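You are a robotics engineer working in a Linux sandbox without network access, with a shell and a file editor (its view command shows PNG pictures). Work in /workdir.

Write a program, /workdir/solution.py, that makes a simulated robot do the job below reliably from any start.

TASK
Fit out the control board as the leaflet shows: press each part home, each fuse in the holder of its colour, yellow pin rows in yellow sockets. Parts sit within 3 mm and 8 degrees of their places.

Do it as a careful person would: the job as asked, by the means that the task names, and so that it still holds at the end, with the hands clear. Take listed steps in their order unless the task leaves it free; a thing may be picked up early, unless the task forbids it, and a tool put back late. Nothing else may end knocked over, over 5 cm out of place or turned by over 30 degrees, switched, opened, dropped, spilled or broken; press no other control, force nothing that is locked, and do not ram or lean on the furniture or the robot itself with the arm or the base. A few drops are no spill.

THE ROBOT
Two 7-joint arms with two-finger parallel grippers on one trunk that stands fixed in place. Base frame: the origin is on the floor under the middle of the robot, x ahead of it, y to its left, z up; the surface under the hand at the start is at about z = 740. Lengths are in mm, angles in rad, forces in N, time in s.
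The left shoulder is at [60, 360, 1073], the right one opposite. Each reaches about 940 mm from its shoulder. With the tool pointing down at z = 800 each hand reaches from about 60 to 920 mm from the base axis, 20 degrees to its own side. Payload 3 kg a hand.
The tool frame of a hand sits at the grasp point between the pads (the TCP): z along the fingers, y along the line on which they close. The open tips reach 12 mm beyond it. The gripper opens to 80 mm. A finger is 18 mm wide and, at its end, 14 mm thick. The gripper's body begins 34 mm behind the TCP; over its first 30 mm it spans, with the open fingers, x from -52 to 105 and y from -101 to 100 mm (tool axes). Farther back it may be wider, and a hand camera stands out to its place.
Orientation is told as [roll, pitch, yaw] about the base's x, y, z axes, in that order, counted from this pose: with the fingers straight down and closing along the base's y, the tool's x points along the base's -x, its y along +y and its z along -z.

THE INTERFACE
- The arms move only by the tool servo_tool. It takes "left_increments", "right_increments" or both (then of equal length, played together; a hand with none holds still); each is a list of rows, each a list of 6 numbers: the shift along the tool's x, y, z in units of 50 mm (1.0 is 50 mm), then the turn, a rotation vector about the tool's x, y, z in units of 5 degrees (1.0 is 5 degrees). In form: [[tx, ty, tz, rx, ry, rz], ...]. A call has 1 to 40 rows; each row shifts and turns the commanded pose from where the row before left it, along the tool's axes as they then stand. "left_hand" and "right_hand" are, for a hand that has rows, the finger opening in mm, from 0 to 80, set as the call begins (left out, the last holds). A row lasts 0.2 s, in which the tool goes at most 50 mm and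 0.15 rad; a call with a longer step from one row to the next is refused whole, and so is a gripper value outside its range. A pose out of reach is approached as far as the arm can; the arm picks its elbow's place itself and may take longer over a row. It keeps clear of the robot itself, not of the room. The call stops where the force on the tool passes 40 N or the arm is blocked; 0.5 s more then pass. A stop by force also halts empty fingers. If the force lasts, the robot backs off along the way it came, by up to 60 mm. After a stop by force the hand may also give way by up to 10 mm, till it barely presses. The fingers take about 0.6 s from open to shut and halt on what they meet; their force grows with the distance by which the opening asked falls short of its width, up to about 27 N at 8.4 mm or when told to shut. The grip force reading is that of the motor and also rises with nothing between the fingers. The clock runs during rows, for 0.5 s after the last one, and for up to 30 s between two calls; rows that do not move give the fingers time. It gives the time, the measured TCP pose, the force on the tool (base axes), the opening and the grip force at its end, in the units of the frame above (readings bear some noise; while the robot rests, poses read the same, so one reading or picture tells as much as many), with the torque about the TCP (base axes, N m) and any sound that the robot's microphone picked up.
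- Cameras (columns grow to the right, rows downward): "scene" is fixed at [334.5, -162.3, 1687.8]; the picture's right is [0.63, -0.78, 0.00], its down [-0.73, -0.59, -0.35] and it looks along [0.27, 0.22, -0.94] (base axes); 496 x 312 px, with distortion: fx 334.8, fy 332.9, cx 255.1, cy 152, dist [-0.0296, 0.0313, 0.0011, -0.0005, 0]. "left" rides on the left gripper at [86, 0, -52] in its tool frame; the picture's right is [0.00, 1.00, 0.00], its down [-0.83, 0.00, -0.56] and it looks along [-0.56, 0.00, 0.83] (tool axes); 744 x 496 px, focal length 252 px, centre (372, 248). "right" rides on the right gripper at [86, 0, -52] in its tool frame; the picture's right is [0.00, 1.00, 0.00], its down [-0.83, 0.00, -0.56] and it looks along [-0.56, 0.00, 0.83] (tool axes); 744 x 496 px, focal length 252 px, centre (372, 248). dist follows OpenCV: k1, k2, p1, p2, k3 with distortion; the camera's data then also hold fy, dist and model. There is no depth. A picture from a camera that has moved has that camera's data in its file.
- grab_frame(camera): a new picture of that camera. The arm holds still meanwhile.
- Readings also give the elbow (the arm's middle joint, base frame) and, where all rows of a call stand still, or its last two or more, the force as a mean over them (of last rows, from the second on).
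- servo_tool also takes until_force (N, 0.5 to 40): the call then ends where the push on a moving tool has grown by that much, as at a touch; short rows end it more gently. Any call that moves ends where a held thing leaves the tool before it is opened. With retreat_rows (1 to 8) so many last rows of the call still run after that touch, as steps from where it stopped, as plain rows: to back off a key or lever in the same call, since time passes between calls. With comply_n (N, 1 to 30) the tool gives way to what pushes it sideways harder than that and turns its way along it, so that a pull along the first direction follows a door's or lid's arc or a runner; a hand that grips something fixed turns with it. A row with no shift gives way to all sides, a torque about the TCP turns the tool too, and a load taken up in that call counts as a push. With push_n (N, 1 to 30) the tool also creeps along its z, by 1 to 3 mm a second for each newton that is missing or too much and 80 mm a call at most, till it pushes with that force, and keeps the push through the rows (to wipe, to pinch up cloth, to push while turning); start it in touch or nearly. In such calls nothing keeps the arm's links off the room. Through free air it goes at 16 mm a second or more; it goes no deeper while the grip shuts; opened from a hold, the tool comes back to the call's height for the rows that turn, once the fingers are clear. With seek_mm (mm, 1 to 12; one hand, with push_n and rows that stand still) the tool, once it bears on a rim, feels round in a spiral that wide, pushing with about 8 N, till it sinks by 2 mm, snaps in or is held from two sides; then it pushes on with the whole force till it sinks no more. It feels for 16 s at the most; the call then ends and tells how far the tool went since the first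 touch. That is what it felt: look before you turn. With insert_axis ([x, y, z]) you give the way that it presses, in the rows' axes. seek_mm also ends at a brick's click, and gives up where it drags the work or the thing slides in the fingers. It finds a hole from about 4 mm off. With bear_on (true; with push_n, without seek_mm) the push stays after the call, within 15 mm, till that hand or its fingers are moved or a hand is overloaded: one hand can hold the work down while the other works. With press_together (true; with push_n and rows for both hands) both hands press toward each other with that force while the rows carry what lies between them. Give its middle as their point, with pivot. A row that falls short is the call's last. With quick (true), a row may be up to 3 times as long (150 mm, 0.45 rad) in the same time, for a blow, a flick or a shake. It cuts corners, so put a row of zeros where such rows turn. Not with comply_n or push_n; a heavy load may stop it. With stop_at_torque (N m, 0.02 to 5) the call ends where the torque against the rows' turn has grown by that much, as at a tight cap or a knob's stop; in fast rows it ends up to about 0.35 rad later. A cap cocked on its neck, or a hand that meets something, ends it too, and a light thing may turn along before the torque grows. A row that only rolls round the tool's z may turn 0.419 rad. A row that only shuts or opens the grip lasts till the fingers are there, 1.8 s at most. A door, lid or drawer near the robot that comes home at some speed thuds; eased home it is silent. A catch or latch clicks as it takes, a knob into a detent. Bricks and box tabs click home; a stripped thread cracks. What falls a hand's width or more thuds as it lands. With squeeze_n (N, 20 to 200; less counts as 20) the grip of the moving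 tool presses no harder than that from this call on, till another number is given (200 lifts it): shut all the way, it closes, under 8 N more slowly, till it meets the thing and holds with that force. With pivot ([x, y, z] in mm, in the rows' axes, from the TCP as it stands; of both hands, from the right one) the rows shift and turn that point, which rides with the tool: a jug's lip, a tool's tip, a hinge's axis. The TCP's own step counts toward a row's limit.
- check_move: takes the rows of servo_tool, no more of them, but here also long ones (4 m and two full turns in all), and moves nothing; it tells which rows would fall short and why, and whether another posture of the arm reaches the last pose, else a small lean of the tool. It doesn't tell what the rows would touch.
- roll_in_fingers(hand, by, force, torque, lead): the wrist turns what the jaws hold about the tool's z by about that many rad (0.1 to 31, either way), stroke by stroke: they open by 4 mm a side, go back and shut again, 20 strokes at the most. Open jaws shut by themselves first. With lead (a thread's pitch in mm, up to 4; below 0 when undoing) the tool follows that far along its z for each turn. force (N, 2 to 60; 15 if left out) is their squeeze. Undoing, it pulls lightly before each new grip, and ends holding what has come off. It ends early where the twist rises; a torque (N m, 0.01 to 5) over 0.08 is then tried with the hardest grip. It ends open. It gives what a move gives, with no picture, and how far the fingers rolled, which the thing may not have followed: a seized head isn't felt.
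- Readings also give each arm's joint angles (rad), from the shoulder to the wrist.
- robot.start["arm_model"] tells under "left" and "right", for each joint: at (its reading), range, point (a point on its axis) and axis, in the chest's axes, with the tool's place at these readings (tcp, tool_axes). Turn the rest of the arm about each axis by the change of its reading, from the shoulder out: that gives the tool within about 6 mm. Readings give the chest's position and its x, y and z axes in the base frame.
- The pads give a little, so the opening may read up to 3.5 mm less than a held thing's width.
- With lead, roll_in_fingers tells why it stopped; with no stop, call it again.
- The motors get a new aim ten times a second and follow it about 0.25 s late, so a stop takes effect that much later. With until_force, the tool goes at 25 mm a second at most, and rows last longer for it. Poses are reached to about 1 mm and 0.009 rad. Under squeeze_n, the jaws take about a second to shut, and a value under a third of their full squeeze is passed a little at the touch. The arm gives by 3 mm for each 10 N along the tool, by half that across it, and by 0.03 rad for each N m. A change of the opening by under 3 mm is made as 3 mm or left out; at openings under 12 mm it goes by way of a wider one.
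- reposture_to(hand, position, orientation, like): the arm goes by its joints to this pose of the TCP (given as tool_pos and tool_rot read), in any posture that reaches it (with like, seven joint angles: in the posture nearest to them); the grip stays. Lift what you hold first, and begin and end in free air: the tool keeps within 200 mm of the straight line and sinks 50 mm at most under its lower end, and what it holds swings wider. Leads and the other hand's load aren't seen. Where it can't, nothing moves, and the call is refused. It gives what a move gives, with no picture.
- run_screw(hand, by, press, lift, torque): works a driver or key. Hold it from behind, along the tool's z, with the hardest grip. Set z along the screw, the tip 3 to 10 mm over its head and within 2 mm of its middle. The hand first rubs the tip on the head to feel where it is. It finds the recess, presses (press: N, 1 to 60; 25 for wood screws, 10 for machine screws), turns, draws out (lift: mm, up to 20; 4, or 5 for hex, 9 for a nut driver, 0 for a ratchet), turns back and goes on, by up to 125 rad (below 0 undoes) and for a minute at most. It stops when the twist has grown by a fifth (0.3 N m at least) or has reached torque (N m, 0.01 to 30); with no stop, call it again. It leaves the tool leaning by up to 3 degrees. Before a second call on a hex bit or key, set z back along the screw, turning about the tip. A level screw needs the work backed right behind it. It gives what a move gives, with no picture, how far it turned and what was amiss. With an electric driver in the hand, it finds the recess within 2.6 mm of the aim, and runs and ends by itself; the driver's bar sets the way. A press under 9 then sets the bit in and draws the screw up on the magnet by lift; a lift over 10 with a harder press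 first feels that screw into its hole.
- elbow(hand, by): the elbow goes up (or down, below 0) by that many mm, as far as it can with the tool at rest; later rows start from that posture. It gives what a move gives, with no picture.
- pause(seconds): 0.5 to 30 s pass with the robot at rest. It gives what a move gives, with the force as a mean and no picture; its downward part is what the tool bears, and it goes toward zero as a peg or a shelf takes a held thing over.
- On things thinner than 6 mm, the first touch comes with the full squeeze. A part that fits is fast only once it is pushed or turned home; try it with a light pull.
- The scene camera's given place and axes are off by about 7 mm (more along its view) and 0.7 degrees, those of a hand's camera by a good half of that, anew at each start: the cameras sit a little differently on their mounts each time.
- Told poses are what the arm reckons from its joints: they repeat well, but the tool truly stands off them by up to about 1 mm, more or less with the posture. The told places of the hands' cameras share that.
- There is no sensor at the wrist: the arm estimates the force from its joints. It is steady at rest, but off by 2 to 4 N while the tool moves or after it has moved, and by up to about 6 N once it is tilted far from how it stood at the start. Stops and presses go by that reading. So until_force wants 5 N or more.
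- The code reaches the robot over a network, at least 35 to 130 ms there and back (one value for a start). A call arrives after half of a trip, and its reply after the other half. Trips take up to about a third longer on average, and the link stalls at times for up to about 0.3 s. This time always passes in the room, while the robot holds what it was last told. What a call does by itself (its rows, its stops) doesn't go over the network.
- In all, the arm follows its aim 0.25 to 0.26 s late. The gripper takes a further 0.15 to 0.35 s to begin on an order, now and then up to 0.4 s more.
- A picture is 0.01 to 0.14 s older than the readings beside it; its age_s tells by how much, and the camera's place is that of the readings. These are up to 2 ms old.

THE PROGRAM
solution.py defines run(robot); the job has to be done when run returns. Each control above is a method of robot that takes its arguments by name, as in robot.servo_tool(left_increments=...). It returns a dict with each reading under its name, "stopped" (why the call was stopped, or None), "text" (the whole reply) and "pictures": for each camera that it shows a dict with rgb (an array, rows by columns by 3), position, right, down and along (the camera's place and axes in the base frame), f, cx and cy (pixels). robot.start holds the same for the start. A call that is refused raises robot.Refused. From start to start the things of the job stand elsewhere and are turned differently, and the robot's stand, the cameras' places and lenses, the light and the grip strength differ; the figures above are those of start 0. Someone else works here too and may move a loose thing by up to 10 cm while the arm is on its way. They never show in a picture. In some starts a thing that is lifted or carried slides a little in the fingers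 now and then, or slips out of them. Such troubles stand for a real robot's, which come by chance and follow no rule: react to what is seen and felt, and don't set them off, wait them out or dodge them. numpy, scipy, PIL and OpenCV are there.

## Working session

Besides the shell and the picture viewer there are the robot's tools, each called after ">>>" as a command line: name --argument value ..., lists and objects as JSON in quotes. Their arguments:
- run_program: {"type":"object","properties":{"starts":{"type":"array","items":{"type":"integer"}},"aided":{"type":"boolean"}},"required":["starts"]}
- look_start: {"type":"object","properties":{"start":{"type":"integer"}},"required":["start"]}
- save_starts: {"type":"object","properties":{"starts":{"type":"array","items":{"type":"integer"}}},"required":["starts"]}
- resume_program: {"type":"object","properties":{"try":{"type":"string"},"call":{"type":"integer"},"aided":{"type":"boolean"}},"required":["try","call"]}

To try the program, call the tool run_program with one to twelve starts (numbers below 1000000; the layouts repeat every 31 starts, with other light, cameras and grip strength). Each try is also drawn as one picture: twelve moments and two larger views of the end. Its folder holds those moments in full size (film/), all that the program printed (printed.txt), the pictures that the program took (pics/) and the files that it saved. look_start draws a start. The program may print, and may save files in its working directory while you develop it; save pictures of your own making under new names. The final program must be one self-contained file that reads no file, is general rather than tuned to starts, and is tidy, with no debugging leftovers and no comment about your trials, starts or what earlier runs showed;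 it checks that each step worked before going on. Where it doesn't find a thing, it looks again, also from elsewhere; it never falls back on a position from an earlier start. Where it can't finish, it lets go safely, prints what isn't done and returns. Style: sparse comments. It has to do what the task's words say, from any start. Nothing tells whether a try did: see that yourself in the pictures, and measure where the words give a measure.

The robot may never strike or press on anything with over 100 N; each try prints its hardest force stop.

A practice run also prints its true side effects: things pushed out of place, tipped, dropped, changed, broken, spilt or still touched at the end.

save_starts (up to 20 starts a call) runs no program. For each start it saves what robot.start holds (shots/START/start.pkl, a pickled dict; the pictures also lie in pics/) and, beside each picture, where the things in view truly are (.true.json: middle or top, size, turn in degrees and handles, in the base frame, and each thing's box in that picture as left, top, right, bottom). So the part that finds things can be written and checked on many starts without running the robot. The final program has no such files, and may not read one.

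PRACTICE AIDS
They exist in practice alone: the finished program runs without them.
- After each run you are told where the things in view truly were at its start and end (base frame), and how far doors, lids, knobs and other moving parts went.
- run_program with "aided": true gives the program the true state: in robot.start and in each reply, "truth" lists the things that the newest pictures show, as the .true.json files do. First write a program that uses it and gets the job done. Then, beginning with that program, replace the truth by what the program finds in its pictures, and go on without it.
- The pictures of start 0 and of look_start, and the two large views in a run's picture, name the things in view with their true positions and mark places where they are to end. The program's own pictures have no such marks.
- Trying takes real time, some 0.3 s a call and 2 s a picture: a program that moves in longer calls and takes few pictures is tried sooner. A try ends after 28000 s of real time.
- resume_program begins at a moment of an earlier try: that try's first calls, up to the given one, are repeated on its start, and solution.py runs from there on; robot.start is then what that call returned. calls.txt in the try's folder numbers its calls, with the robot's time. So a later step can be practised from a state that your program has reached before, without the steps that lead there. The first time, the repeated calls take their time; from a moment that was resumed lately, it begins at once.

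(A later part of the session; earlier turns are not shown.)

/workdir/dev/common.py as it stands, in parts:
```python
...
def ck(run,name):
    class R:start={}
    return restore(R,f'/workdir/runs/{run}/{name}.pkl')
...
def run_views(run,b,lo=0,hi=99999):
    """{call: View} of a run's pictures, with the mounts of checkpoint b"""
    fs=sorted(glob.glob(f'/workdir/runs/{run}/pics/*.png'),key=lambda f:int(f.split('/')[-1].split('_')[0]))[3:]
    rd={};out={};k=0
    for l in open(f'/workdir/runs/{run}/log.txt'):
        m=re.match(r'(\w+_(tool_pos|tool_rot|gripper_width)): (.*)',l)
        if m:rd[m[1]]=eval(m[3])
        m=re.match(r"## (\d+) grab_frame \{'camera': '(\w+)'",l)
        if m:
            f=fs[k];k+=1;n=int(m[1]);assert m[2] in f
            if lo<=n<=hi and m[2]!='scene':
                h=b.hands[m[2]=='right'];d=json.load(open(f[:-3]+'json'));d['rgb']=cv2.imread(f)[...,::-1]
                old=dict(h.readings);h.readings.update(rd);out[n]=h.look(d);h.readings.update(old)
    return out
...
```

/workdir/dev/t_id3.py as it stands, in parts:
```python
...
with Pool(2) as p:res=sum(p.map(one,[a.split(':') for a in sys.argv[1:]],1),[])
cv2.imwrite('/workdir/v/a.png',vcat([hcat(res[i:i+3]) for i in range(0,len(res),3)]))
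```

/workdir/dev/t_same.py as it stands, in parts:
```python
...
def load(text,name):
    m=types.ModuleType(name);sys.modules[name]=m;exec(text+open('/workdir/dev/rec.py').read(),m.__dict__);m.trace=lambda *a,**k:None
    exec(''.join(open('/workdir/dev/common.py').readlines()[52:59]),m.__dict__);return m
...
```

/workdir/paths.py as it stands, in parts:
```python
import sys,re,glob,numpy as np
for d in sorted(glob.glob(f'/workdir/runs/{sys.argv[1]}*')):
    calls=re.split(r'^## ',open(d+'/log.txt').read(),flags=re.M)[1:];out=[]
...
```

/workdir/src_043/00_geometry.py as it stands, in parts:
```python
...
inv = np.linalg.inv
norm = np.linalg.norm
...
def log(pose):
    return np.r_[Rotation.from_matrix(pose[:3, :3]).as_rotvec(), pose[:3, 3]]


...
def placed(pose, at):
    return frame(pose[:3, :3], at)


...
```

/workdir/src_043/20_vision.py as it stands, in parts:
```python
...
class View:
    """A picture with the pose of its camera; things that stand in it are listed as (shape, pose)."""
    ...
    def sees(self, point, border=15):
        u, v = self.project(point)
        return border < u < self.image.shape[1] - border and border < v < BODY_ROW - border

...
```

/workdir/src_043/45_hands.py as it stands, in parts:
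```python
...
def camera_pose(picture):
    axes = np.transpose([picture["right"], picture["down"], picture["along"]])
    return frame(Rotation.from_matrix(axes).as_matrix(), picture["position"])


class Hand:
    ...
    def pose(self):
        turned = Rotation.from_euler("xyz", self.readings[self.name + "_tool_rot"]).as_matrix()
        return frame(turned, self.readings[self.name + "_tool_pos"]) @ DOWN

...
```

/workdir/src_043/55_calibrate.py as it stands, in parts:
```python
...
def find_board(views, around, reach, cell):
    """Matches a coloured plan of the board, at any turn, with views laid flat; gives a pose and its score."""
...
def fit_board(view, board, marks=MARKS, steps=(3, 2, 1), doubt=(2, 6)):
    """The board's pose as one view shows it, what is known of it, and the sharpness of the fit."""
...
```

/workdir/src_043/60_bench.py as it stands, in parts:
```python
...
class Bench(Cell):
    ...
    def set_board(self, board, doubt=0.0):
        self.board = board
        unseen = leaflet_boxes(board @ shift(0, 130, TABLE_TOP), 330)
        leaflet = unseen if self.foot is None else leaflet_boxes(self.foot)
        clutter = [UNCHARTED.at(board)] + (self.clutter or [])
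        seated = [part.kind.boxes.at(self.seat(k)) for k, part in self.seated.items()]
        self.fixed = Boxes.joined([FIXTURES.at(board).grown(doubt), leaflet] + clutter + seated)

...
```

>>> run_program --starts '[21,22,23,24,25,26,27,28,29,30]' --aided false

```text
start 21: the program ran to its end; ended at 1739 s after 1006 calls; force stops 0; side effects: none; picture: runs/043_start21/film.png
truly, at the start (base frame, mm): stepper driver middle [697.0, 212.0, 750.0], turned 142.0 degrees; stepper driver middle [705.0, -34.0, 761.0], turned -177.0 degrees; stepper driver middle [686.0, 60.0, 761.0], turned -1.0 degrees; stepper driver middle [707.0, 28.0, 761.0], turned 160.0 degrees; radio module middle [695.0, 131.0, 761.0], turned 143.0 degrees; display module middle [639.0, 81.0, 761.0], turned -108.0 degrees; red blade fuse middle [698.0, -187.0, 756.0], turned 121.0 degrees; blue blade fuse middle [580.0, -389.0, 742.0], turned -57.0 degrees; heater relay middle [501.0, -395.0, 748.0], turned -116.0 degrees; terminal plug middle [731.0, -275.0, 751.0], turned 168.0 degrees; terminal plug middle [513.0, -292.0, 760.0], turned -165.0 degrees; terminal plug middle [514.0, -259.0, 760.0], turned 18.0 degrees; control board middle [605.0, -90.0, 765.0], turned -90.0 degrees; control kit board middle [605.0, -90.0, 753.0], turned -90.0 degrees; controller leaflet middle [848.0, -34.0, 873.0], turned -90.0 degrees; teal t-shirt middle [592.0, -583.0, 784.0], its own corners (two of the hem, then the upper outer ends) [[601.0, -677.0, 743.0], [573.0, -573.0, 742.0], [721.0, -664.0, 752.0], [533.0, -652.0, 741.0]], the middle of its top edge [625.0, -473.0, 745.0], 12% lying open
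truly, at the end (base frame, mm): stepper driver middle [635.0, -29.0, 779.0], turned -90.0 degrees; stepper driver middle [635.0, -58.0, 779.0], turned -90.0 degrees; stepper driver middle [635.0, -116.0, 779.0], turned -90.0 degrees; stepper driver middle [635.0, -87.0, 779.0], turned -90.0 degrees; radio module middle [633.0, -149.0, 775.0], turned -90.0 degrees; display module middle [581.0, -143.0, 776.0], turned -90.0 degrees; red blade fuse middle [600.0, -68.0, 779.0], turned -90.0 degrees; blue blade fuse middle [600.0, -101.0, 779.0], turned -90.0 degrees; heater relay middle [600.0, -31.0, 785.0], turned -91.0 degrees; terminal plug middle [565.0, -27.0, 778.0], turned -91.0 degrees; terminal plug middle [565.0, -85.0, 778.0], turned -92.0 degrees; terminal plug middle [565.0, -56.0, 778.0], turned -92.0 degrees; teal t-shirt middle [592.0, -583.0, 784.0], its own corners (two of the hem, then the upper outer ends) [[601.0, -677.0, 743.0], [573.0, -573.0, 742.0], [721.0, -664.0, 752.0], [533.0, -652.0, 741.0]], the middle of its top edge [625.0, -473.0, 745.0], 12% lying open; control board middle [603.0, -89.0, 765.0], turned -90.0 degrees; control kit board middle [603.0, -90.0, 753.0], turned -90.0 degrees
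All parts are pressed home.

start 22: the program ran to its end; ended at 1778 s after 1072 calls; force stops 0; side effects: none; picture: runs/043_start22/film.png
truly, at the start (base frame, mm): stepper driver middle [692.0, 289.0, 747.0], turned -144.0 degrees; stepper driver middle [752.0, 296.0, 747.0], turned 112.0 degrees; stepper driver middle [752.0, 21.0, 761.0], turned 49.0 degrees; stepper driver middle [739.0, -70.0, 761.0], turned 164.0 degrees; radio module middle [780.0, 125.0, 747.0], turned -96.0 degrees; display module middle [674.0, 147.0, 763.0], turned 80.0 degrees; red blade fuse middle [796.0, -109.0, 742.0], turned 126.0 degrees; blue blade fuse middle [551.0, -321.0, 742.0], turned -179.0 degrees; heater relay middle [623.0, -329.0, 748.0], turned -41.0 degrees; terminal plug middle [609.0, 83.0, 760.0], turned -156.0 degrees; terminal plug middle [700.0, -251.0, 760.0], turned 82.0 degrees; terminal plug middle [727.0, -207.0, 760.0], turned 26.0 degrees; control board middle [655.0, -40.0, 765.0], turned -90.0 degrees; control kit board middle [655.0, -40.0, 753.0], turned -90.0 degrees
truly, at the end (base frame, mm): stepper driver middle [687.0, -67.0, 779.0], turned -90.0 degrees; stepper driver middle [687.0, -9.0, 779.0], turned -91.0 degrees; stepper driver middle [687.0, -38.0, 779.0], turned -90.0 degrees; stepper driver middle [687.0, 20.0, 779.0], turned -90.0 degrees; radio module middle [684.0, -100.0, 775.0], turned -90.0 degrees; display module middle [633.0, -94.0, 776.0], turned -89.0 degrees; red blade fuse middle [652.0, -18.0, 779.0], turned 90.0 degrees; blue blade fuse middle [652.0, -52.0, 779.0], turned 90.0 degrees; heater relay middle [652.0, 18.0, 785.0], turned -90.0 degrees; terminal plug middle [617.0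, -7.0, 778.0], turned -89.0 degrees; terminal plug middle [617.0, 22.0, 778.0], turned -90.0 degrees; terminal plug middle [616.0, -35.0, 778.0], turned -91.0 degrees; teal t-shirt middle [642.0, -533.0, 784.0], its own corners (two of the hem, then the upper outer ends) [[651.0, -627.0, 743.0], [623.0, -523.0, 742.0], [771.0, -614.0, 752.0], [583.0, -602.0, 741.0]], the middle of its top edge [675.0, -423.0, 745.0], 12% lying open; control board middle [655.0, -40.0, 765.0], turned -90.0 degrees; control kit board middle [655.0, -40.0, 753.0], turned -90.0 degrees
All parts are pressed home.

start 23: the program ran to its end; ended at 8320 s after 3870 calls; force stops 2, the hardest at 40 N; side effects: cb driver4 is still touched; picture: runs/043_start23/film.png
truly, at the start (base frame, mm): stepper driver middle [696.0, -77.0, 761.0], turned 6.0 degrees; stepper driver middle [705.0, -43.0, 761.0], turned 82.0 degrees; stepper driver middle [584.0, 212.0, 750.0], turned -129.0 degrees; stepper driver middle [733.0, 153.0, 747.0], turned 92.0 degrees; radio module middle [737.0, 178.0, 747.0], turned -9.0 degrees; display module middle [714.0, 24.0, 761.0], turned 96.0 degrees; red blade fuse middle [732.0, -207.0, 742.0], turned 175.0 degrees; blue blade fuse middle [509.0, -138.0, 756.0], turned 173.0 degrees; heater relay middle [512.0, -348.0, 762.0], turned 24.0 degrees; terminal plug middle [585.0, -202.0, 760.0], turned -25.0 degrees; terminal plug middle [677.0, -265.0, 760.0], turned -126.0 degrees; terminal plug middle [643.0, -270.0, 760.0], turned -166.0 degrees; control board middle [605.0, -90.0, 765.0], turned -90.0 degrees; control kit board middle [605.0, -90.0, 753.0], turned -90.0 degrees; teal t-shirt middle [592.0, -583.0, 784.0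], its own corners (two of the hem, then the upper outer ends) [[600.0, -677.0, 743.0], [573.0, -573.0, 742.0], [721.0, -664.0, 752.0], [533.0, -652.0, 741.0]], the middle of its top edge [625.0, -473.0, 745.0], 12% lying open; controller leaflet middle [875.0, -54.0, 873.0], turned -89.0 degrees
truly, at the end (base frame, mm): stepper driver middle [628.0, -79.0, 779.0], turned -88.0 degrees; stepper driver middle [627.0, -50.0, 779.0], turned -88.0 degrees; stepper driver middle [626.0, -21.0, 779.0], turned -89.0 degrees; stepper driver middle [421.0, 345.0, 963.0], turned 86.0 degrees; radio module middle [820.0, 148.0, 747.0], turned -43.0 degrees; display module middle [575.0, -137.0, 776.0], turned -88.0 degrees; red blade fuse middle [592.0, -61.0, 779.0], turned 92.0 degrees; blue blade fuse middle [593.0, -94.0, 779.0], turned 92.0 degrees; heater relay middle [591.0, -24.0, 785.0], turned -89.0 degrees; terminal plug middle [556.0, -22.0, 778.0], turned -89.0 degrees; terminal plug middle [557.0, -50.0, 778.0], turned -90.0 degrees; terminal plug middle [558.0, -79.0, 778.0], turned -89.0 degrees; teal t-shirt middle [592.0, -583.0, 784.0], its own corners (two of the hem, then the upper outer ends) [[600.0, -677.0, 743.0], [573.0, -573.0, 742.0], [721.0, -664.0, 752.0], [533.0, -652.0, 741.0]], the middle of its top edge [625.0, -473.0, 745.0], 12% lying open; control board middle [596.0, -82.0, 765.0], turned -88.0 degrees; control kit board middle [596.0, -83.0, 753.0], turned -88.0 degrees
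Not done: driver (seat 4), radio (seat 5)

start 24: the program ran to its end; ended at 1985 s after 1242 calls; force stops 0; side effects: none; picture: runs/043_start24/film.png
truly, at the start (base frame, mm): stepper driver middle [744.0, -21.0, 747.0], turned -171.0 degrees; stepper driver middle [755.0, 102.0, 747.0], turned -4.0 degrees; stepper driver middle [658.0, 14.0, 761.0], turned -94.0 degrees; stepper driver middle [767.0, 31.0, 750.0], turned -75.0 degrees; radio module middle [694.0, -46.0, 761.0], turned -18.0 degrees; display module middle [669.0, -265.0, 762.0], turned 51.0 degrees; red blade fuse middle [611.0, -278.0, 756.0], turned -134.0 degrees; blue blade fuse middle [694.0, -401.0, 756.0], turned 87.0 degrees; heater relay middle [518.0, -358.0, 762.0], turned -105.0 degrees; terminal plug middle [448.0, -63.0, 748.0], turned -52.0 degrees; terminal plug middle [509.0, -304.0, 760.0], turned 141.0 degrees; terminal plug middle [586.0, -433.0, 746.0], turned -35.0 degrees; control board middle [605.0, -140.0, 765.0], turned -90.0 degrees; control kit board middle [605.0, -140.0, 753.0], turned -90.0 degrees; controller leaflet middle [894.0, -212.0, 873.0], turned -91.0 degrees; teal t-shirt middle [592.0, -633.0, 784.0], its own corners (two of the hem, then the upper outer ends) [[600.0, -727.0, 743.0], [573.0, -623.0, 742.0], [721.0, -714.0, 752.0], [533.0, -702.0, 741.0]], the middle of its top edge [625.0, -523.0, 745.0], 12% lying open
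truly, at the end (base frame, mm): stepper driver middle [635.0, -168.0, 779.0], turned -90.0 degrees; stepper driver middle [635.0, -139.0, 779.0], turned -90.0 degrees; stepper driver middle [635.0, -110.0, 779.0], turned -90.0 degrees; stepper driver middle [635.0, -81.0, 779.0], turned -90.0 degrees; radio module middle [633.0, -201.0, 775.0], turned -90.0 degrees; display module middle [581.0, -195.0, 776.0], turned -90.0 degrees; red blade fuse middle [600.0, -120.0, 779.0], turned 90.0 degrees; blue blade fuse middle [600.0, -152.0, 779.0], turned -90.0 degrees; heater relay middle [600.0, -83.0, 785.0], turned -91.0 degrees; terminal plug middle [565.0, -79.0, 778.0], turned -90.0 degrees; terminal plug middle [565.0, -108.0, 778.0], turned -90.0 degrees; terminal plug middle [565.0, -137.0, 778.0], turned -91.0 degrees; control board middle [603.0, -141.0, 765.0], turned -90.0 degrees; control kit board middle [603.0, -141.0, 753.0], turned -90.0 degrees; teal t-shirt middle [592.0, -633.0, 784.0], its own corners (two of the hem, then the upper outer ends) [[600.0, -727.0, 743.0], [573.0, -623.0, 742.0], [721.0, -714.0, 752.0], [533.0, -702.0, 741.0]], the middle of its top edge [625.0, -523.0, 745.0], 12% lying open
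All parts are pressed home.

start 25: the program ran to its end; ended at 1582 s after 941 calls; force stops 0; side effects: none; picture: runs/043_start25/film.png
truly, at the start (base frame, mm): stepper driver middle [793.0, -117.0, 750.0], turned -49.0 degrees; stepper driver middle [764.0, 57.0, 761.0], turned -117.0 degrees; stepper driver middle [756.0, -144.0, 761.0], turned 92.0 degrees; stepper driver middle [689.0, 176.0, 747.0], turned 50.0 degrees; radio module middle [755.0, 120.0, 761.0], turned -123.0 degrees; display module middle [650.0, -5.0, 765.0], turned -90.0 degrees; red blade fuse middle [753.0, 22.0, 756.0], turned -107.0 degrees; blue blade fuse middle [514.0, -221.0, 742.0], turned 94.0 degrees; heater relay middle [561.0, -259.0, 762.0], turned -119.0 degrees; terminal plug middle [586.0, 5.0, 760.0], turned -112.0 degrees; terminal plug middle [575.0, -25.0, 760.0], turned -71.0 degrees; terminal plug middle [802.0, -352.0, 746.0], turned 175.0 degrees; control board middle [655.0, -140.0, 765.0], turned -90.0 degrees; control kit board middle [655.0, -140.0, 753.0], turned -90.0 degrees; controller leaflet middle [919.0, -125.0, 873.0], turned -93.0 degrees
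truly, at the end (base frame, mm): stepper driver middle [686.0, -167.0, 779.0], turned -90.0 degrees; stepper driver middle [686.0, -80.0, 779.0], turned -90.0 degrees; stepper driver middle [686.0, -138.0, 779.0], turned -89.0 degrees; stepper driver middle [686.0, -109.0, 779.0], turned -90.0 degrees; radio module middle [684.0, -200.0, 775.0], turned -90.0 degrees; display module middle [632.0, -194.0, 776.0], turned -90.0 degrees; red blade fuse middle [651.0, -119.0, 779.0], turned 90.0 degrees; blue blade fuse middle [651.0, -152.0, 779.0], turned 90.0 degrees; heater relay middle [651.0, -82.0, 785.0], turned -91.0 degrees; terminal plug middle [616.0, -107.0, 778.0], turned -89.0 degrees; terminal plug middle [616.0, -136.0, 778.0], turned -88.0 degrees; terminal plug middle [616.0, -78.0, 778.0], turned -91.0 degrees; control board middle [654.0, -140.0, 765.0], turned -90.0 degrees; control kit board middle [655.0, -140.0, 753.0], turned -90.0 degrees; teal t-shirt middle [642.0, -633.0, 784.0], its own corners (two of the hem, then the upper outer ends) [[650.0, -727.0, 743.0], [623.0, -623.0, 742.0], [771.0, -714.0, 752.0], [583.0, -702.0, 741.0]], the middle of its top edge [675.0, -523.0, 745.0], 12% lying open
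All parts are pressed home.

start 26: the program ran to its end; ended at 1787 s after 1052 calls; force stops 0; side effects: none; picture: runs/043_start26/film.png
truly, at the start (base frame, mm): stepper driver middle [710.0, 159.0, 761.0], turned 122.0 degrees; stepper driver middle [629.0, -205.0, 761.0], turned 54.0 degrees; stepper driver middle [696.0, -90.0, 761.0], turned -79.0 degrees; stepper driver middle [726.0, 175.0, 751.0], turned 179.0 degrees; radio module middle [693.0, 47.0, 763.0], turned -32.0 degrees; display module middle [581.0, 185.0, 755.0], turned -159.0 degrees; red blade fuse middle [737.0, -172.0, 742.0], turned 147.0 degrees; blue blade fuse middle [640.0, -350.0, 756.0], turned 63.0 degrees; heater relay middle [575.0, -226.0, 762.0], turned -163.0 degrees; terminal plug middle [576.0, -312.0, 760.0], turned 114.0 degrees; terminal plug middle [535.0, -199.0, 760.0], turned -97.0 degrees; terminal plug middle [505.0, -178.0, 760.0], turned 130.0 degrees; teal t-shirt middle [592.0, -583.0, 784.0], its own corners (two of the hem, then the upper outer ends) [[601.0, -677.0, 743.0], [573.0, -573.0, 742.0], [721.0, -664.0, 752.0], [533.0, -652.0, 741.0]], the middle of its top edge [625.0, -473.0, 745.0], 12% lying open; control board middle [605.0, -90.0, 765.0], turned -90.0 degrees; control kit board middle [605.0, -90.0, 753.0], turned -90.0 degrees; controller leaflet middle [877.0, -132.0, 873.0], turned -83.0 degrees
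truly, at the end (base frame, mm): stepper driver middle [636.0, -88.0, 779.0], turned -89.0 degrees; stepper driver middle [636.0, -30.0, 779.0], turned -90.0 degrees; stepper driver middle [636.0, -59.0, 779.0], turned -90.0 degrees; stepper driver middle [636.0, -117.0, 779.0], turned -90.0 degrees; radio module middle [634.0, -150.0, 775.0], turned -89.0 degrees; display module middle [582.0, -144.0, 776.0], turned -90.0 degrees; red blade fuse middle [601.0, -68.0, 779.0], turned -90.0 degrees; blue blade fuse middle [601.0, -102.0, 779.0], turned 90.0 degrees; heater relay middle [601.0, -32.0, 785.0], turned -91.0 degrees; terminal plug middle [566.0, -27.0, 778.0], turned -90.0 degrees; terminal plug middle [566.0, -86.0, 778.0], turned -89.0 degrees; terminal plug middle [566.0, -57.0, 778.0], turned -91.0 degrees; teal t-shirt middle [592.0, -583.0, 784.0], its own corners (two of the hem, then the upper outer ends) [[601.0, -677.0, 743.0], [573.0, -573.0, 742.0], [721.0, -664.0, 752.0], [533.0, -652.0, 741.0]], the middle of its top edge [625.0, -473.0, 745.0], 12% lying open; control board middle [604.0, -90.0, 765.0], turned -90.0 degrees; control kit board middle [605.0, -90.0, 753.0], turned -90.0 degrees
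All parts are pressed home.

start 27: the program ran to its end; ended at 1955 s after 1123 calls; force stops 2, the hardest at 40 N; side effects: none; picture: runs/043_start27/film.png
truly, at the start (base frame, mm): stepper driver middle [710.0, 156.0, 761.0], turned 0.0 degrees; stepper driver middle [636.0, 181.0, 761.0], turned 59.0 degrees; stepper driver middle [687.0, 102.0, 761.0], turned -73.0 degrees; stepper driver middle [671.0, 221.0, 761.0], turned -102.0 degrees; radio module middle [700.0, 284.0, 747.0], turned 29.0 degrees; display module middle [744.0, -61.0, 747.0], turned 69.0 degrees; red blade fuse middle [639.0, 74.0, 756.0], turned -66.0 degrees; blue blade fuse middle [554.0, -346.0, 742.0], turned -132.0 degrees; heater relay middle [552.0, -173.0, 771.0], turned -5.0 degrees; terminal plug middle [635.0, -303.0, 760.0], turned -155.0 degrees; terminal plug middle [697.0, -292.0, 760.0], turned -161.0 degrees; terminal plug middle [594.0, -297.0, 760.0], turned 36.0 degrees; control board middle [605.0, -40.0, 765.0], turned -90.0 degrees; control kit board middle [605.0, -40.0, 753.0], turned -90.0 degrees; teal t-shirt middle [592.0, -533.0, 784.0], its own corners (two of the hem, then the upper outer ends) [[600.0, -627.0, 743.0], [573.0, -523.0, 742.0], [721.0, -614.0, 752.0], [533.0, -602.0, 741.0]], the middle of its top edge [625.0, -423.0, 745.0], 12% lying open; controller leaflet middle [863.0, 17.0, 873.0], turned -87.0 degrees
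truly, at the end (base frame, mm): stepper driver middle [637.0, 20.0, 779.0], turned -90.0 degrees; stepper driver middle [636.0, -67.0, 779.0], turned -90.0 degrees; stepper driver middle [636.0, -38.0, 779.0], turned -90.0 degrees; stepper driver middle [636.0, -9.0, 779.0], turned -91.0 degrees; radio module middle [634.0, -100.0, 775.0], turned -91.0 degrees; display module middle [582.0, -94.0, 776.0], turned -90.0 degrees; red blade fuse middle [601.0, -19.0, 779.0], turned 90.0 degrees; blue blade fuse middle [601.0, -52.0, 779.0], turned 90.0 degrees; heater relay middle [602.0, 18.0, 785.0], turned -89.0 degrees; terminal plug middle [566.0, 22.0, 778.0], turned -91.0 degrees; terminal plug middle [566.0, -7.0, 778.0], turned -92.0 degrees; terminal plug middle [566.0, -36.0, 778.0], turned -92.0 degrees; teal t-shirt middle [592.0, -533.0, 784.0], its own corners (two of the hem, then the upper outer ends) [[600.0, -627.0, 743.0], [573.0, -523.0, 742.0], [721.0, -614.0, 752.0], [533.0, -602.0, 741.0]], the middle of its top edge [625.0, -423.0, 745.0], 12% lying open; control board middle [604.0, -40.0, 765.0], turned -90.0 degrees; control kit board middle [605.0, -40.0, 753.0], turned -90.0 degrees
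All parts are pressed home.

start 28: the program ran to its end; ended at 3077 s after 1903 calls; force stops 3, the hardest at 40 N; side effects: none; picture: runs/043_start28/film.png
truly, at the start (base frame, mm): stepper driver middle [732.0, 33.0, 751.0], turned 21.0 degrees; stepper driver middle [617.0, 259.0, 761.0], turned 169.0 degrees; stepper driver middle [709.0, 383.0, 747.0], turned 154.0 degrees; stepper driver middle [731.0, 1.0, 747.0], turned 96.0 degrees; radio module middle [756.0, 331.0, 747.0], turned -133.0 degrees; display module middle [596.0, 328.0, 754.0], turned 94.0 degrees; red blade fuse middle [705.0, 105.0, 756.0], turned -150.0 degrees; blue blade fuse middle [599.0, -144.0, 756.0], turned -70.0 degrees; heater relay middle [459.0, -113.0, 756.0], turned -91.0 degrees; terminal plug middle [568.0, -176.0, 760.0], turned 73.0 degrees; terminal plug middle [647.0, -138.0, 760.0], turned -117.0 degrees; terminal plug middle [514.0, 99.0, 760.0], turned -159.0 degrees; teal t-shirt middle [592.0, -433.0, 784.0], its own corners (two of the hem, then the upper outer ends) [[601.0, -527.0, 743.0], [573.0, -423.0, 742.0], [721.0, -514.0, 752.0], [533.0, -502.0, 741.0]], the middle of its top edge [625.0, -323.0, 745.0], 12% lying open; control board middle [605.0, 60.0, 765.0], turned -90.0 degrees; control kit board middle [605.0, 60.0, 753.0], turned -90.0 degrees; controller leaflet middle [878.0, 30.0, 873.0], turned -85.0 degrees
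truly, at the end (base frame, mm): stepper driver middle [614.0, 111.0, 779.0], turned -86.0 degrees; stepper driver middle [616.0, 82.0, 779.0], turned -86.0 degrees; stepper driver middle [617.0, 53.0, 779.0], turned -86.0 degrees; stepper driver middle [619.0, 24.0, 779.0], turned -87.0 degrees; radio module middle [619.0, -9.0, 775.0], turned -86.0 degrees; display module middle [567.0, -6.0, 776.0], turned -87.0 degrees; red blade fuse middle [581.0, 70.0, 779.0], turned 94.0 degrees; blue blade fuse middle [583.0, 37.0, 779.0], turned 94.0 degrees; heater relay middle [579.0, 107.0, 785.0], turned -88.0 degrees; terminal plug middle [544.0, 109.0, 778.0], turned -88.0 degrees; terminal plug middle [547.0, 51.0, 778.0], turned -85.0 degrees; terminal plug middle [546.0, 80.0, 778.0], turned -86.0 degrees; teal t-shirt middle [592.0, -433.0, 784.0], its own corners (two of the hem, then the upper outer ends) [[601.0, -527.0, 743.0], [573.0, -423.0, 742.0], [721.0, -514.0, 752.0], [533.0, -502.0, 741.0]], the middle of its top edge [625.0, -323.0, 745.0], 12% lying open; control board middle [586.0, 49.0, 765.0], turned -86.0 degrees; control kit board middle [586.0, 49.0, 753.0], turned -87.0 degrees
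All parts are pressed home.

start 29: the program ran to its end; ended at 2291 s after 1475 calls; force stops 0; side effects: none; picture: runs/043_start29/film.png
truly, at the start (base frame, mm): stepper driver middle [721.0, 267.0, 750.0], turned -46.0 degrees; stepper driver middle [746.0, 10.0, 747.0], turned 69.0 degrees; stepper driver middle [732.0, 198.0, 751.0], turned -4.0 degrees; stepper driver middle [641.0, 108.0, 761.0], turned -77.0 degrees; radio module middle [652.0, 288.0, 747.0], turned -86.0 degrees; display module middle [608.0, 228.0, 754.0], turned -89.0 degrees; red blade fuse middle [707.0, 68.0, 756.0], turned 15.0 degrees; blue blade fuse middle [506.0, -241.0, 756.0], turned 179.0 degrees; heater relay middle [738.0, -280.0, 751.0], turned 8.0 degrees; terminal plug middle [536.0, -327.0, 748.0], turned 139.0 degrees; terminal plug middle [487.0, -350.0, 746.0], turned 156.0 degrees; terminal plug middle [648.0, -330.0, 746.0], turned 87.0 degrees; control board middle [605.0, -40.0, 765.0], turned -90.0 degrees; control kit board middle [605.0, -40.0, 753.0], turned -90.0 degrees; controller leaflet middle [880.0, 14.0, 873.0], turned -84.0 degrees; teal t-shirt middle [592.0, -533.0, 784.0], its own corners (two of the hem, then the upper outer ends) [[600.0, -627.0, 743.0], [573.0, -523.0, 742.0], [721.0, -614.0, 752.0], [533.0, -602.0, 741.0]], the middle of its top edge [625.0, -423.0, 745.0], 12% lying open
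truly, at the end (base frame, mm): stepper driver middle [627.0, -11.0, 779.0], turned -89.0 degrees; stepper driver middle [628.0, -69.0, 779.0], turned -89.0 degrees; stepper driver middle [626.0, 18.0, 779.0], turned -89.0 degrees; stepper driver middle [627.0, -40.0, 779.0], turned -88.0 degrees; radio module middle [627.0, -102.0, 775.0], turned -89.0 degrees; display module middle [575.0, -98.0, 776.0], turned -89.0 degrees; red blade fuse middle [592.0, -22.0, 779.0], turned 91.0 degrees; blue blade fuse middle [593.0, -55.0, 779.0], turned 91.0 degrees; heater relay middle [591.0, 15.0, 785.0], turned -88.0 degrees; terminal plug middle [557.0, -40.0, 778.0], turned -90.0 degrees; terminal plug middle [556.0, 18.0, 778.0], turned -88.0 degrees; terminal plug middle [557.0, -11.0, 778.0], turned -90.0 degrees; teal t-shirt middle [592.0, -533.0, 784.0], its own corners (two of the hem, then the upper outer ends) [[600.0, -627.0, 743.0], [573.0, -523.0, 742.0], [721.0, -614.0, 752.0], [533.0, -602.0, 741.0]], the middle of its top edge [625.0, -423.0, 745.0], 12% lying open; control board middle [596.0, -43.0, 765.0], turned -89.0 degrees; control kit board middle [596.0, -43.0, 753.0], turned -89.0 degrees
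All parts are pressed home.

start 30: the program ran to its end; ended at 3685 s after 1801 calls; force stops 2, the hardest at 40 N; side effects: none; picture: runs/043_start30/film.png
truly, at the start (base frame, mm): stepper driver middle [753.0, 240.0, 761.0], turned 113.0 degrees; stepper driver middle [677.0, 216.0, 761.0], turned -46.0 degrees; stepper driver middle [791.0, 8.0, 747.0], turned -115.0 degrees; stepper driver middle [753.0, 100.0, 761.0], turned -7.0 degrees; radio module middle [800.0, -127.0, 747.0], turned -1.0 degrees; display module middle [759.0, -32.0, 761.0], turned -102.0 degrees; red blade fuse middle [686.0, -113.0, 756.0], turned -173.0 degrees; blue blade fuse middle [705.0, -271.0, 742.0], turned 73.0 degrees; heater relay middle [542.0, -312.0, 748.0], turned 69.0 degrees; terminal plug middle [759.0, -193.0, 760.0], turned 47.0 degrees; terminal plug middle [569.0, -93.0, 760.0], turned -56.0 degrees; terminal plug middle [654.0, -206.0, 760.0], turned 20.0 degrees; control board middle [655.0, 10.0, 765.0], turned -90.0 degrees; control kit board middle [655.0, 10.0, 753.0], turned -90.0 degrees; teal t-shirt middle [642.0, -483.0, 784.0], its own corners (two of the hem, then the upper outer ends) [[650.0, -577.0, 743.0], [623.0, -473.0, 742.0], [771.0, -564.0, 752.0], [583.0, -552.0, 741.0]], the middle of its top edge [675.0, -373.0, 745.0], 12% lying open; controller leaflet middle [916.0, 10.0, 873.0], turned -92.0 degrees
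truly, at the end (base frame, mm): stepper driver middle [685.0, 71.0, 779.0], turned -90.0 degrees; stepper driver middle [685.0, 13.0, 779.0], turned -90.0 degrees; stepper driver middle [685.0, -16.0, 779.0], turned -91.0 degrees; stepper driver middle [685.0, 42.0, 779.0], turned -90.0 degrees; radio module middle [683.0, -49.0, 775.0], turned -90.0 degrees; display module middle [631.0, -42.0, 776.0], turned -90.0 degrees; red blade fuse middle [650.0, 33.0, 779.0], turned 90.0 degrees; blue blade fuse middle [650.0, 0.0, 779.0], turned 90.0 degrees; heater relay middle [650.0, 69.0, 785.0], turned -89.0 degrees; terminal plug middle [615.0, 73.0, 778.0], turned -90.0 degrees; terminal plug middle [615.0, 15.0, 778.0], turned -89.0 degrees; terminal plug middle [615.0, 45.0, 778.0], turned -91.0 degrees; teal t-shirt middle [642.0, -483.0, 784.0], its own corners (two of the hem, then the upper outer ends) [[650.0, -577.0, 743.0], [623.0, -473.0, 742.0], [771.0, -564.0, 752.0], [583.0, -552.0, 741.0]], the middle of its top edge [675.0, -373.0, 745.0], 12% lying open
All parts are pressed home.
```

```bash
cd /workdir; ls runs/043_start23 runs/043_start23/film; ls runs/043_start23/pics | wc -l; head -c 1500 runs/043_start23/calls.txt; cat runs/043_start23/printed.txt
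```

```text
runs/043_start23:
calls.txt
film
film.png
pics
printed.txt
solution.py

runs/043_start23/film:
00_0s.png
01_94s.png
02_298s.png
03_766s.png
04_1211s.png
05_1853s.png
06_3019s.png
07_3754s.png
08_4628s.png
09_5686s.png
10_7000s.png
11_8320s.png
1754
1 1.1 s pause
2 1.2 s grab_frame
3 2.3 s pause
4 2.4 s grab_frame
5 5.6 s reposture_to
6 6.8 s servo_tool
7 8.2 s reposture_to
8 9.3 s pause
9 9.4 s grab_frame
10 10.6 s servo_tool
11 11.7 s pause
12 11.8 s grab_frame
13 13.9 s servo_tool
14 16.4 s reposture_to
15 17.5 s pause
16 17.6 s grab_frame
17 20.7 s reposture_to
18 21.8 s pause
19 21.9 s grab_frame
20 25.4 s reposture_to
21 26.4 s pause
22 26.5 s grab_frame
23 28.3 s reposture_to
24 29.4 s pause
25 29.5 s grab_frame
26 32.2 s reposture_to
27 33.3 s pause
28 33.4 s grab_frame
29 40.5 s reposture_to
30 42.8 s reposture_to
31 43.9 s pause
32 44.0 s grab_frame
33 48.9 s reposture_to
34 50.1 s servo_tool
35 52.1 s reposture_to
36 53.2 s pause
37 53.3 s grab_frame
38 54.5 s servo_tool
39 55.6 s pause
40 55.8 s grab_frame
41 57.7 s servo_tool
42 60.3 s reposture_to
43 61.4 s pause
44 61.5 s grab_frame
45 64.3 s reposture_to
46 65.4 s pause
47 65.5 s grab_frame
48 69.2 s reposture_to
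49 70.3 s pause
50 70.4 s grab_frame
51 73.4 s reposture_to
52 74.5 s pause
53 74.6 s grab_frame
54 77.0 s reposture_to
55 78.2 s pause
56 78.2 s grab_frame
57 80.9 s reposture_to
58 82.0 s pause
59 82.1 s grab_frame
60 83.9 s servo_tool
61 86.7 s reposture_to
62 87.8 s pause
63 87.9 s grab_frame
64 89.5 s reposture_to
65 90.6 s pause
66 90.7 s grab_frame
67 92.7 s reposture_to
68 93.8 s pause
69 93.9 s grab_frame
70 96.4 s reposture_to
71 97.5 s pause
72 97.5 s grab_frame
73 99.6 s reposture_to
74 100.7 s pause
75 100.8 s grab_frame
76 102.4 s rNot done: driver (seat 4), radio (seat 5)
```

View /workdir/runs/043_start23/film.png

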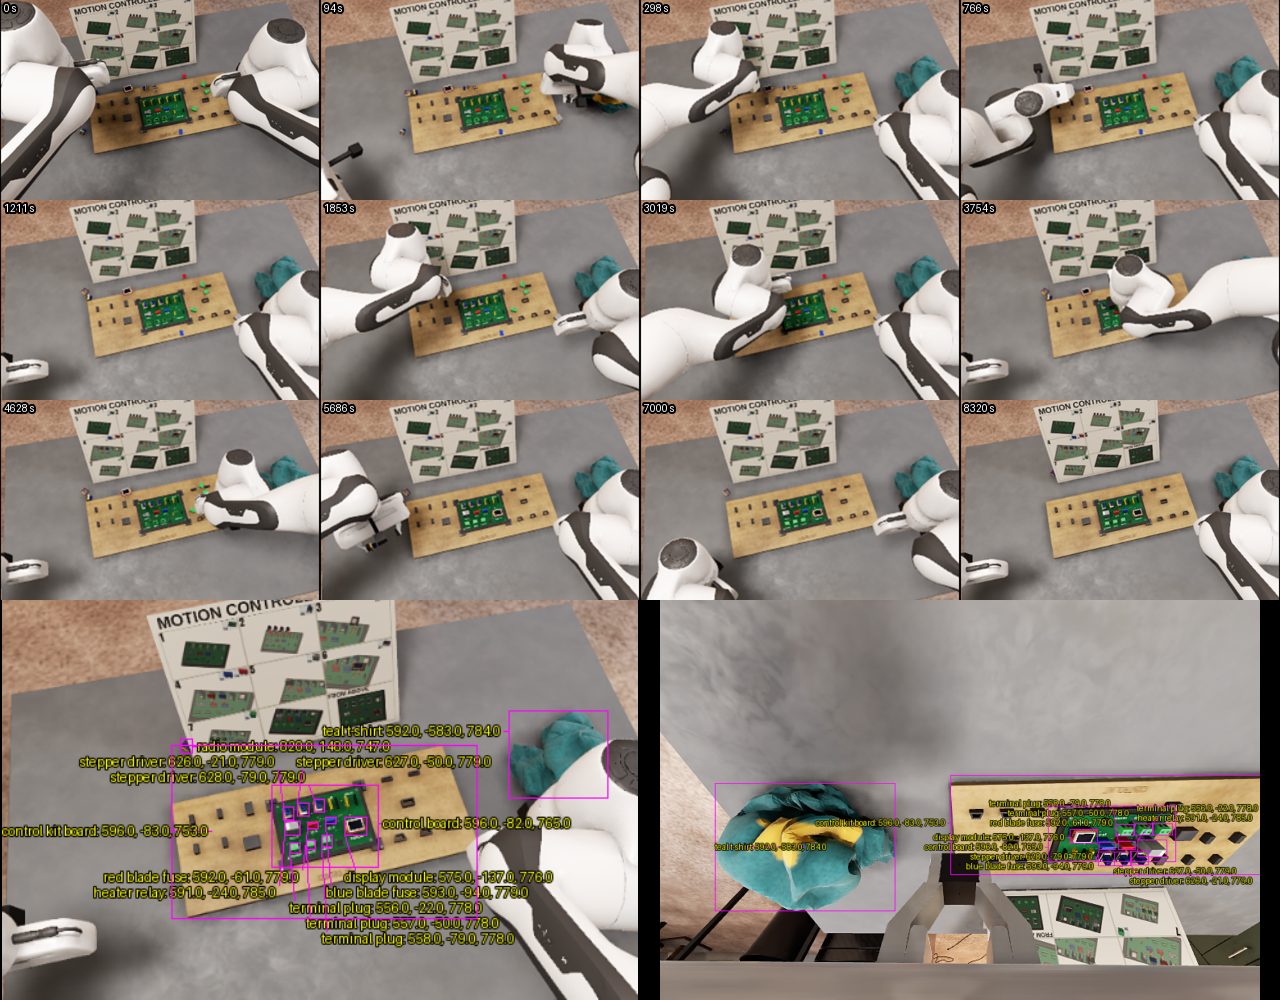

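```bash
cd /workdir && cat runs/043_start23/pics/$(ls runs/043_start23/pics | grep json | sed -n 20p); cat > near.py <<'E'
# near.py RUN_DIR x y z maxdist [lo hi [every]] : crops of the run's pictures round a point
import sys,glob,json,cv2,numpy as np
d=f'/workdir/runs/{sys.argv[1]}';at=np.array(list(map(float,sys.argv[2:5])));md=float(sys.argv[5]);lo,hi=map(int,sys.argv[6:8]) if len(sys.argv)>7 else (0,99999);ev=int(sys.argv[8]) if len(sys.argv)>8 else 1
calls=[l.split() for l in open(d+'/calls.txt') if 'grab_frame' in l]
fs=sorted(glob.glob(d+'/pics/*.png'),key=lambda f:int(f.split('/')[-1].split('_')[0]))[3:];ims=[]
for f,c in zip(fs,calls):
    if not lo<=int(c[0])<=hi:continue
    j=json.load(open(f[:-3]+'json'));p=np.array([j['right'],j['down'],j['along']])@(at-j['position'])
    if p[2]<10 or np.linalg.norm(p)>md:continue
    u,v=p[:2]/p[2]*j['f']+(j['cx'],j['cy'])
    if not(30<u<714 and 30<v<420):continue
    ims.append((f,c,u,v))
print(len(ims));out=[]
for f,c,u,v in ims[::ev][:35]:
    im=cv2.getRectSubPix(cv2.imread(f),(200,200),(u,v));im=(255*(im/255)**.7).astype('u1')
    cv2.putText(im,f'{c[0]} {float(c[1]):.0f}s {f.split("_")[-1][0]}',(3,13),0,.45,(0,255,255),1);out.append(im)
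while len(out)%7:out.append(0*out[0])
cv2.imwrite('/workdir/v/a.png',np.vstack([np.hstack(out[i:i+7]) for i in range(0,len(out),7)]))
E
python3 near.py 043_start23 737 165 748 135 0 1500 3
```

```text
{"position": [569.4, -151.7, 898.2], "right": [-0.8636, 0.5043, -0.001], "down": [0.4527, 0.7763, 0.4387], "along": [0.222, 0.3783, -0.8986], "f": 252.5, "cx": 372.0, "cy": 248.0, "age_s": 0.029}40
```

View /workdir/v/a.png

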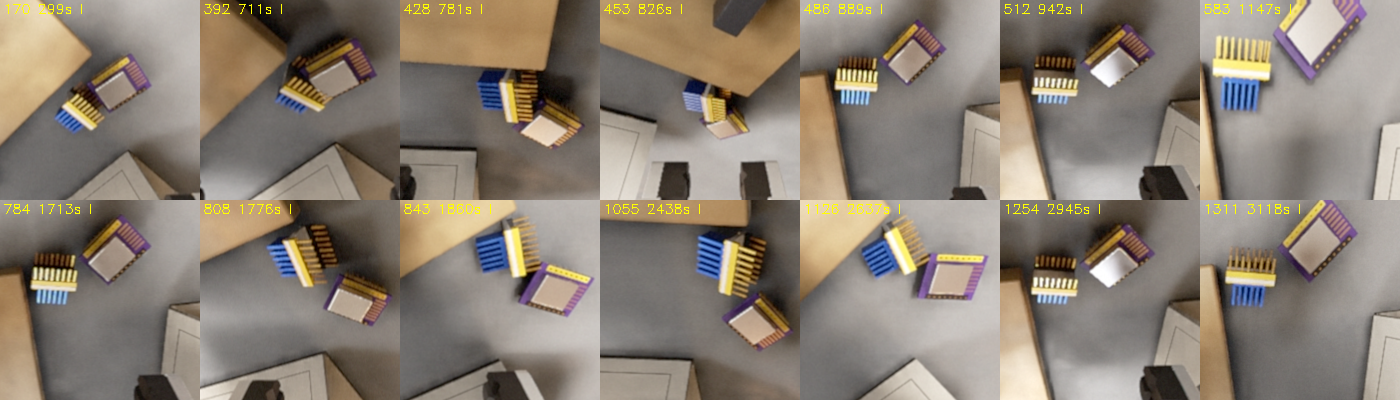

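```bash
cd /workdir && python3 - <<'E'
import re
L=[l.split() for l in open('runs/043_start23/calls.txt')]
s=''.join({'pause':'','grab_frame':'G','reposture_to':'r','servo_tool':'s'}[l[3]]+(f'\n{l[0]} {l[1]}s ' if int(l[0])%100==0 else '') for l in L[300:1500])
print(s)
E
cat > dev/off.py <<'E'
exec(open('/workdir/dev/common.py').read())
import json
def scene(run,board_xy,base=('042_start18','ck449')):
    b=ck(*base);b.loose=[];b.seated={};b.clutter=[];b.tried=[];b.foot=None
    b.set_board(placed(b.board,(*board_xy,b.board[2,3])));return b
def pics(run,b,lo,hi):
    d=f'/workdir/runs/{run}';calls=[int(l.split()[0]) for l in open(d+'/calls.txt') if 'grab_frame' in l]
    fs=sorted(glob.glob(d+'/pics/*.png'),key=lambda f:int(f.split('/')[-1].split('_')[0]))[3:];out={}
    for f,n in zip(fs,calls):
        if lo<=n<=hi:
            j=json.load(open(f[:-3]+'json'));h=b.hands['right' in f]
            v=View(cv2.imread(f)[...,::-1].astype('f4'),camera_pose(j),j['f'],(372,248),.8);v.tool=v.pose@inv(h.mount);v.width=80;v.hand=h
            out[n]=v
    return out
E
sed -n 5p dev/common.py; grep -n "rec.py" dev/common.py
```

```text
GssssssssrsGssssrrsrGssssrrrrGGrrrrrsGGsssssrrrrGGrrrrrGssssssssssrsGsssssrrsssssrGrGsrrG
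400 732.6s ssssssrGrrGsrrGssssssrrGrrGsrrGssssssrGrGsrGsssssrGrGsrrGrrGsrrssssssrrGrrGsrGrGsrr
500 912.7s GrrrGrrrGrrrGrrGrrGrrGrGrrGrrGrrGrrGrrGrrGrrGrrGrrGrrGrGrrGrrGrrGrrrsrGrrGrr
600 1213.9s GrrGrrGrrGrrGrrGrrGrGrrGrrGrrrGrrGrrGrrGrrGrrGrrGrrGrGrrGrrGrrGrrsrGrGrGrG
700 1516.9s rGrGrGrGrGrsrGrGrGrGrGrGrGrGrGrsrGrrGrrGrrGrrGrrGrsrrGrrGrrrGrrGrrrrGrrrrG
800 1754.8s rrGrrGrrrGrrGrrGrGrrGrGrrGrrGrrGrrGrGrrGrrGrrGrrGrGrrGrrGrrGrrGrrGrrGrrGrrr
900 2043.5s rGrGrrGrrGrrGrrGrrGrrGrrGrrGrrsrGrGrGrGrGrGrGrGrGrsrGrGrGrGrGrGrGrGrGrsr
1000 2265.6s GrrGrrGrrGrrGrGrsrrGrrGrGrGrGrrGrrGrrGrGrrGrrrrrGrrGrGrGrrGrrGrrGrrGrGrrGr
1100 2565.5s rGrrGrrGrrGrrGrrGrGrrGrrGrGrrGrrGrrGrrGrrrsrGrGrGrGrGrGrGrGrGrsrGrGrGrGr
1200 2783.8s GrGrGrGrGrrsrGrrGrrGrrGrrGrrGrsrrGrrrGrrGrrGrGrGrrGrrGrrGrrGrrGrrGrrGrrGrrrr
1300 3093.7s rGrrGrrGrrGrrGrGrrGrrGrrGrGrrGrrGrrGrrGrrGrrGrrGrGrrGrrGrrGrrGrGrrGrrrGrrG
1400 3385.0s rsrGssssssrrGrrGrrGrrGsrGssssssrGrrGrrGrrGsrGssssssrrGrrGrGrrGsrGssssssrrGrrGrrGr
1500 3610.9s 
def dg(v):return np.r_[np.degrees(v[:3]),v[3:6]]
44:exec(open('/workdir/dev/rec.py').read())
```

```bash
cd /workdir && cat > dev/t_kit.py <<'E'
exec(open('/workdir/dev/off.py').read())
run=sys.argv[1];xy=tuple(map(float,sys.argv[2:4]));lo,hi=map(int,sys.argv[4:6])
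b=scene(run,xy);V=pics(run,b,lo,hi);last=-99;todo=[]
for n,v in V.items():
    if n>last+int(sys.argv[6]) and v.sees(b.board[:3,3],60) and norm(v.pose[:3,3]-b.board[:3,3])<230:todo.append(n);last=n
def one(n):
    v=V[n];B,s=find_board([v],b.board[:3,3],40,2);B,_,sh=fit_board(v,B);return n,dg(log(inv(b.board)@B)),B[:3,3]-b.board[:3,3],sh
with Pool(2) as p:
    for n,d,t,sh in p.map(one,todo):
        if sh>.05:print(n,V[n].hand.name[0],t.round(),round(d[2],1),round(sh,2),end=' | ')
E
export OMP_NUM_THREADS=1; time python3 dev/t_kit.py 043_start23 605 -90 60 1700 25; echo; python3 dev/t_kit.py 043_start28 605 60 60 1900 35; echo;  python3 dev/t_kit.py 043_start29 605 -40 60 1900 35
```

```text
63 r [-5. -0. -0.] -0.4 0.32 | 99 l [ 4. -1. -1.] 0.3 1.22 | 136 r [-3.  1. -2.] -0.3 0.35 | 241 r [-0. -5. -2.] -0.2 0.43 | 302 l [ 0. -2. -2.] 0.4 0.28 | 363 l [-0. -2. -2.] 0.3 0.37 | 552 l [-4. -0. -3.] 2.0 0.41 | 594 r [-10.   3.  -1.] 1.8 0.23 | 626 l [-4. -0. -2.] 2.1 0.49 | 658 r [-9.  2. -2.] 1.5 0.3 | 697 r [-8.  4. -1.] 1.6 0.32 | 726 l [-5.  4. -3.] 2.3 0.35 | 757 r [-9.  2. -3.] 1.8 0.4 | 854 l [-7. -1. -2.] 2.1 0.28 | 889 l [-3.  2. -2.] 2.1 0.35 | 918 l [-4.  0. -2.] 2.1 0.36 | 965 r [-9. -4. -1.] 1.6 0.23 | 994 l [-5. -1. -1.] 2.1 0.24 | 1021 r [-10.  -3.  -2.] 1.5 0.26 | 1095 l [-3.  3. -2.] 2.1 0.28 | 1134 l [-4. -1. -1.] 2.2 0.56 | 1166 r [-11.   1.  -1.] 1.7 0.18 | 1195 l [-5.  3. -3.] 2.4 0.21 | 1227 r [-7.  4. -2.] 1.7 0.32 | 1284 l [-2.  2. -1.] 2.3 0.61 | 1365 l [-7. -1. -1.] 2.1 0.29 | 1391 l [-4.  4. -2.] 2.2 0.36 | 1419 r [-10.  -3.  -2.] 1.6 0.28 | 1448 r [-9.  9. -2.] 1.6 0.4 | 1477 r [-7.  3. -3.] 1.6 0.23 | 1503 r [-10.   7.  -3.] 1.6 0.52 | 1531 r [-10.   3.  -2.] 1.4 0.28 | 1557 r [-7.  2. -3.] 1.5 0.22 | 1583 r [-10.   6.  -3.] 1.6 0.52 | 1613 r [-7.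  1. -0.] 1.4 0.27 | 1640 r [-13.   6.  -1.] 1.3 0.32 | 1667 r [-7.  2. -0.] 1.3 0.13 | 1693 r [-12.   6.  -2.] 1.6 0.3 | 
63 r [-5. -2.  3.] -0.0 0.33 | 136 l [ 2. -1.  7.] -0.1 0.33 | 192 r [-5. -1.  1.] 0.1 0.83 | 240 r [-6. -1.  2.] -0.0 0.68 | 312 r [1. 3. 1.] -0.1 0.41 | 396 r [ 1. -2.  1.] 0.3 0.28 | 475 r [ 1. -2.  1.] 0.1 0.31 | 518 r [-4.  2.  2.] 0.3 0.17 | 617 r [ 1. -3.  1.] 0.3 0.17 | 721 r [ 1. -2.  1.] 0.1 0.18 | 761 r [ 0. -3.  1.] 0.6 0.2 | 809 r [-3. -5.  1.] 1.2 0.14 | 885 r [-5. -6.  1.] 1.6 0.13 | 955 r [-5. -6.  2.] 1.7 0.2 | 994 r [-7. -7.  1.] 1.9 0.18 | 1032 r [-8. -8.  1.] 2.3 0.12 | 1098 r [-10.  -8.   1.] 2.6 0.12 | 1169 r [-10.  -8.   1.] 2.8 0.19 | 1217 r [-12. -10.   1.] 2.7 0.12 | 1288 r [-14. -11.   1.] 3.3 0.12 | 1367 r [-16. -13.   2.] 4.2 0.13 | 1432 l [-15. -12.   8.] 3.2 0.39 | 1490 r [-22. -11.   2.] 4.2 0.15 | 1528 r [-22. -15.   1.] 3.6 0.31 | 1627 l [-17. -12.   8.] 3.4 0.36 | 1765 l [-21. -12.   6.] 1.8 0.08 | 
62 r [ 1.  1. -6.] -0.4 0.39 | 153 l [-5.  2.  8.] -0.7 0.54 | 194 l [-5.  2.  9.] -0.5 0.56 | 276 l [-2.  6.  6.] -0.4 0.45 | 334 l [-2.  5.  6.] -0.5 0.52 | 433 l [-2.  6.  5.] -0.4 0.37 | 514 r [-3.  2. -5.] -0.2 0.14 | 577 r [-5.  2. -5.] -0.0 0.16 | 616 r [-6.  1. -6.] 0.2 0.19 | 664 r [-7.  0. -4.] 0.7 0.09 | 736 r [-8.  1. -4.] 0.9 0.09 | 822 r [-10.  -1.  -4.] 1.3 0.14 | 887 r [-11.  -1.  -4.] 1.3 0.11 | 960 r [-12.  -1.  -4.] 1.3 0.09 | 1028 l [-12.  -5.   9.] 0.6 0.36 | 1074 r [-9.  2. -1.] 1.3 0.11 | 1110 l [-13.  -5.   8.] 0.8 0.27 | 1272 r [-12.   1.  -6.] 1.2 0.07 | 
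real	0m27.326s
user	0m45.546s
sys	0m1.515s
```

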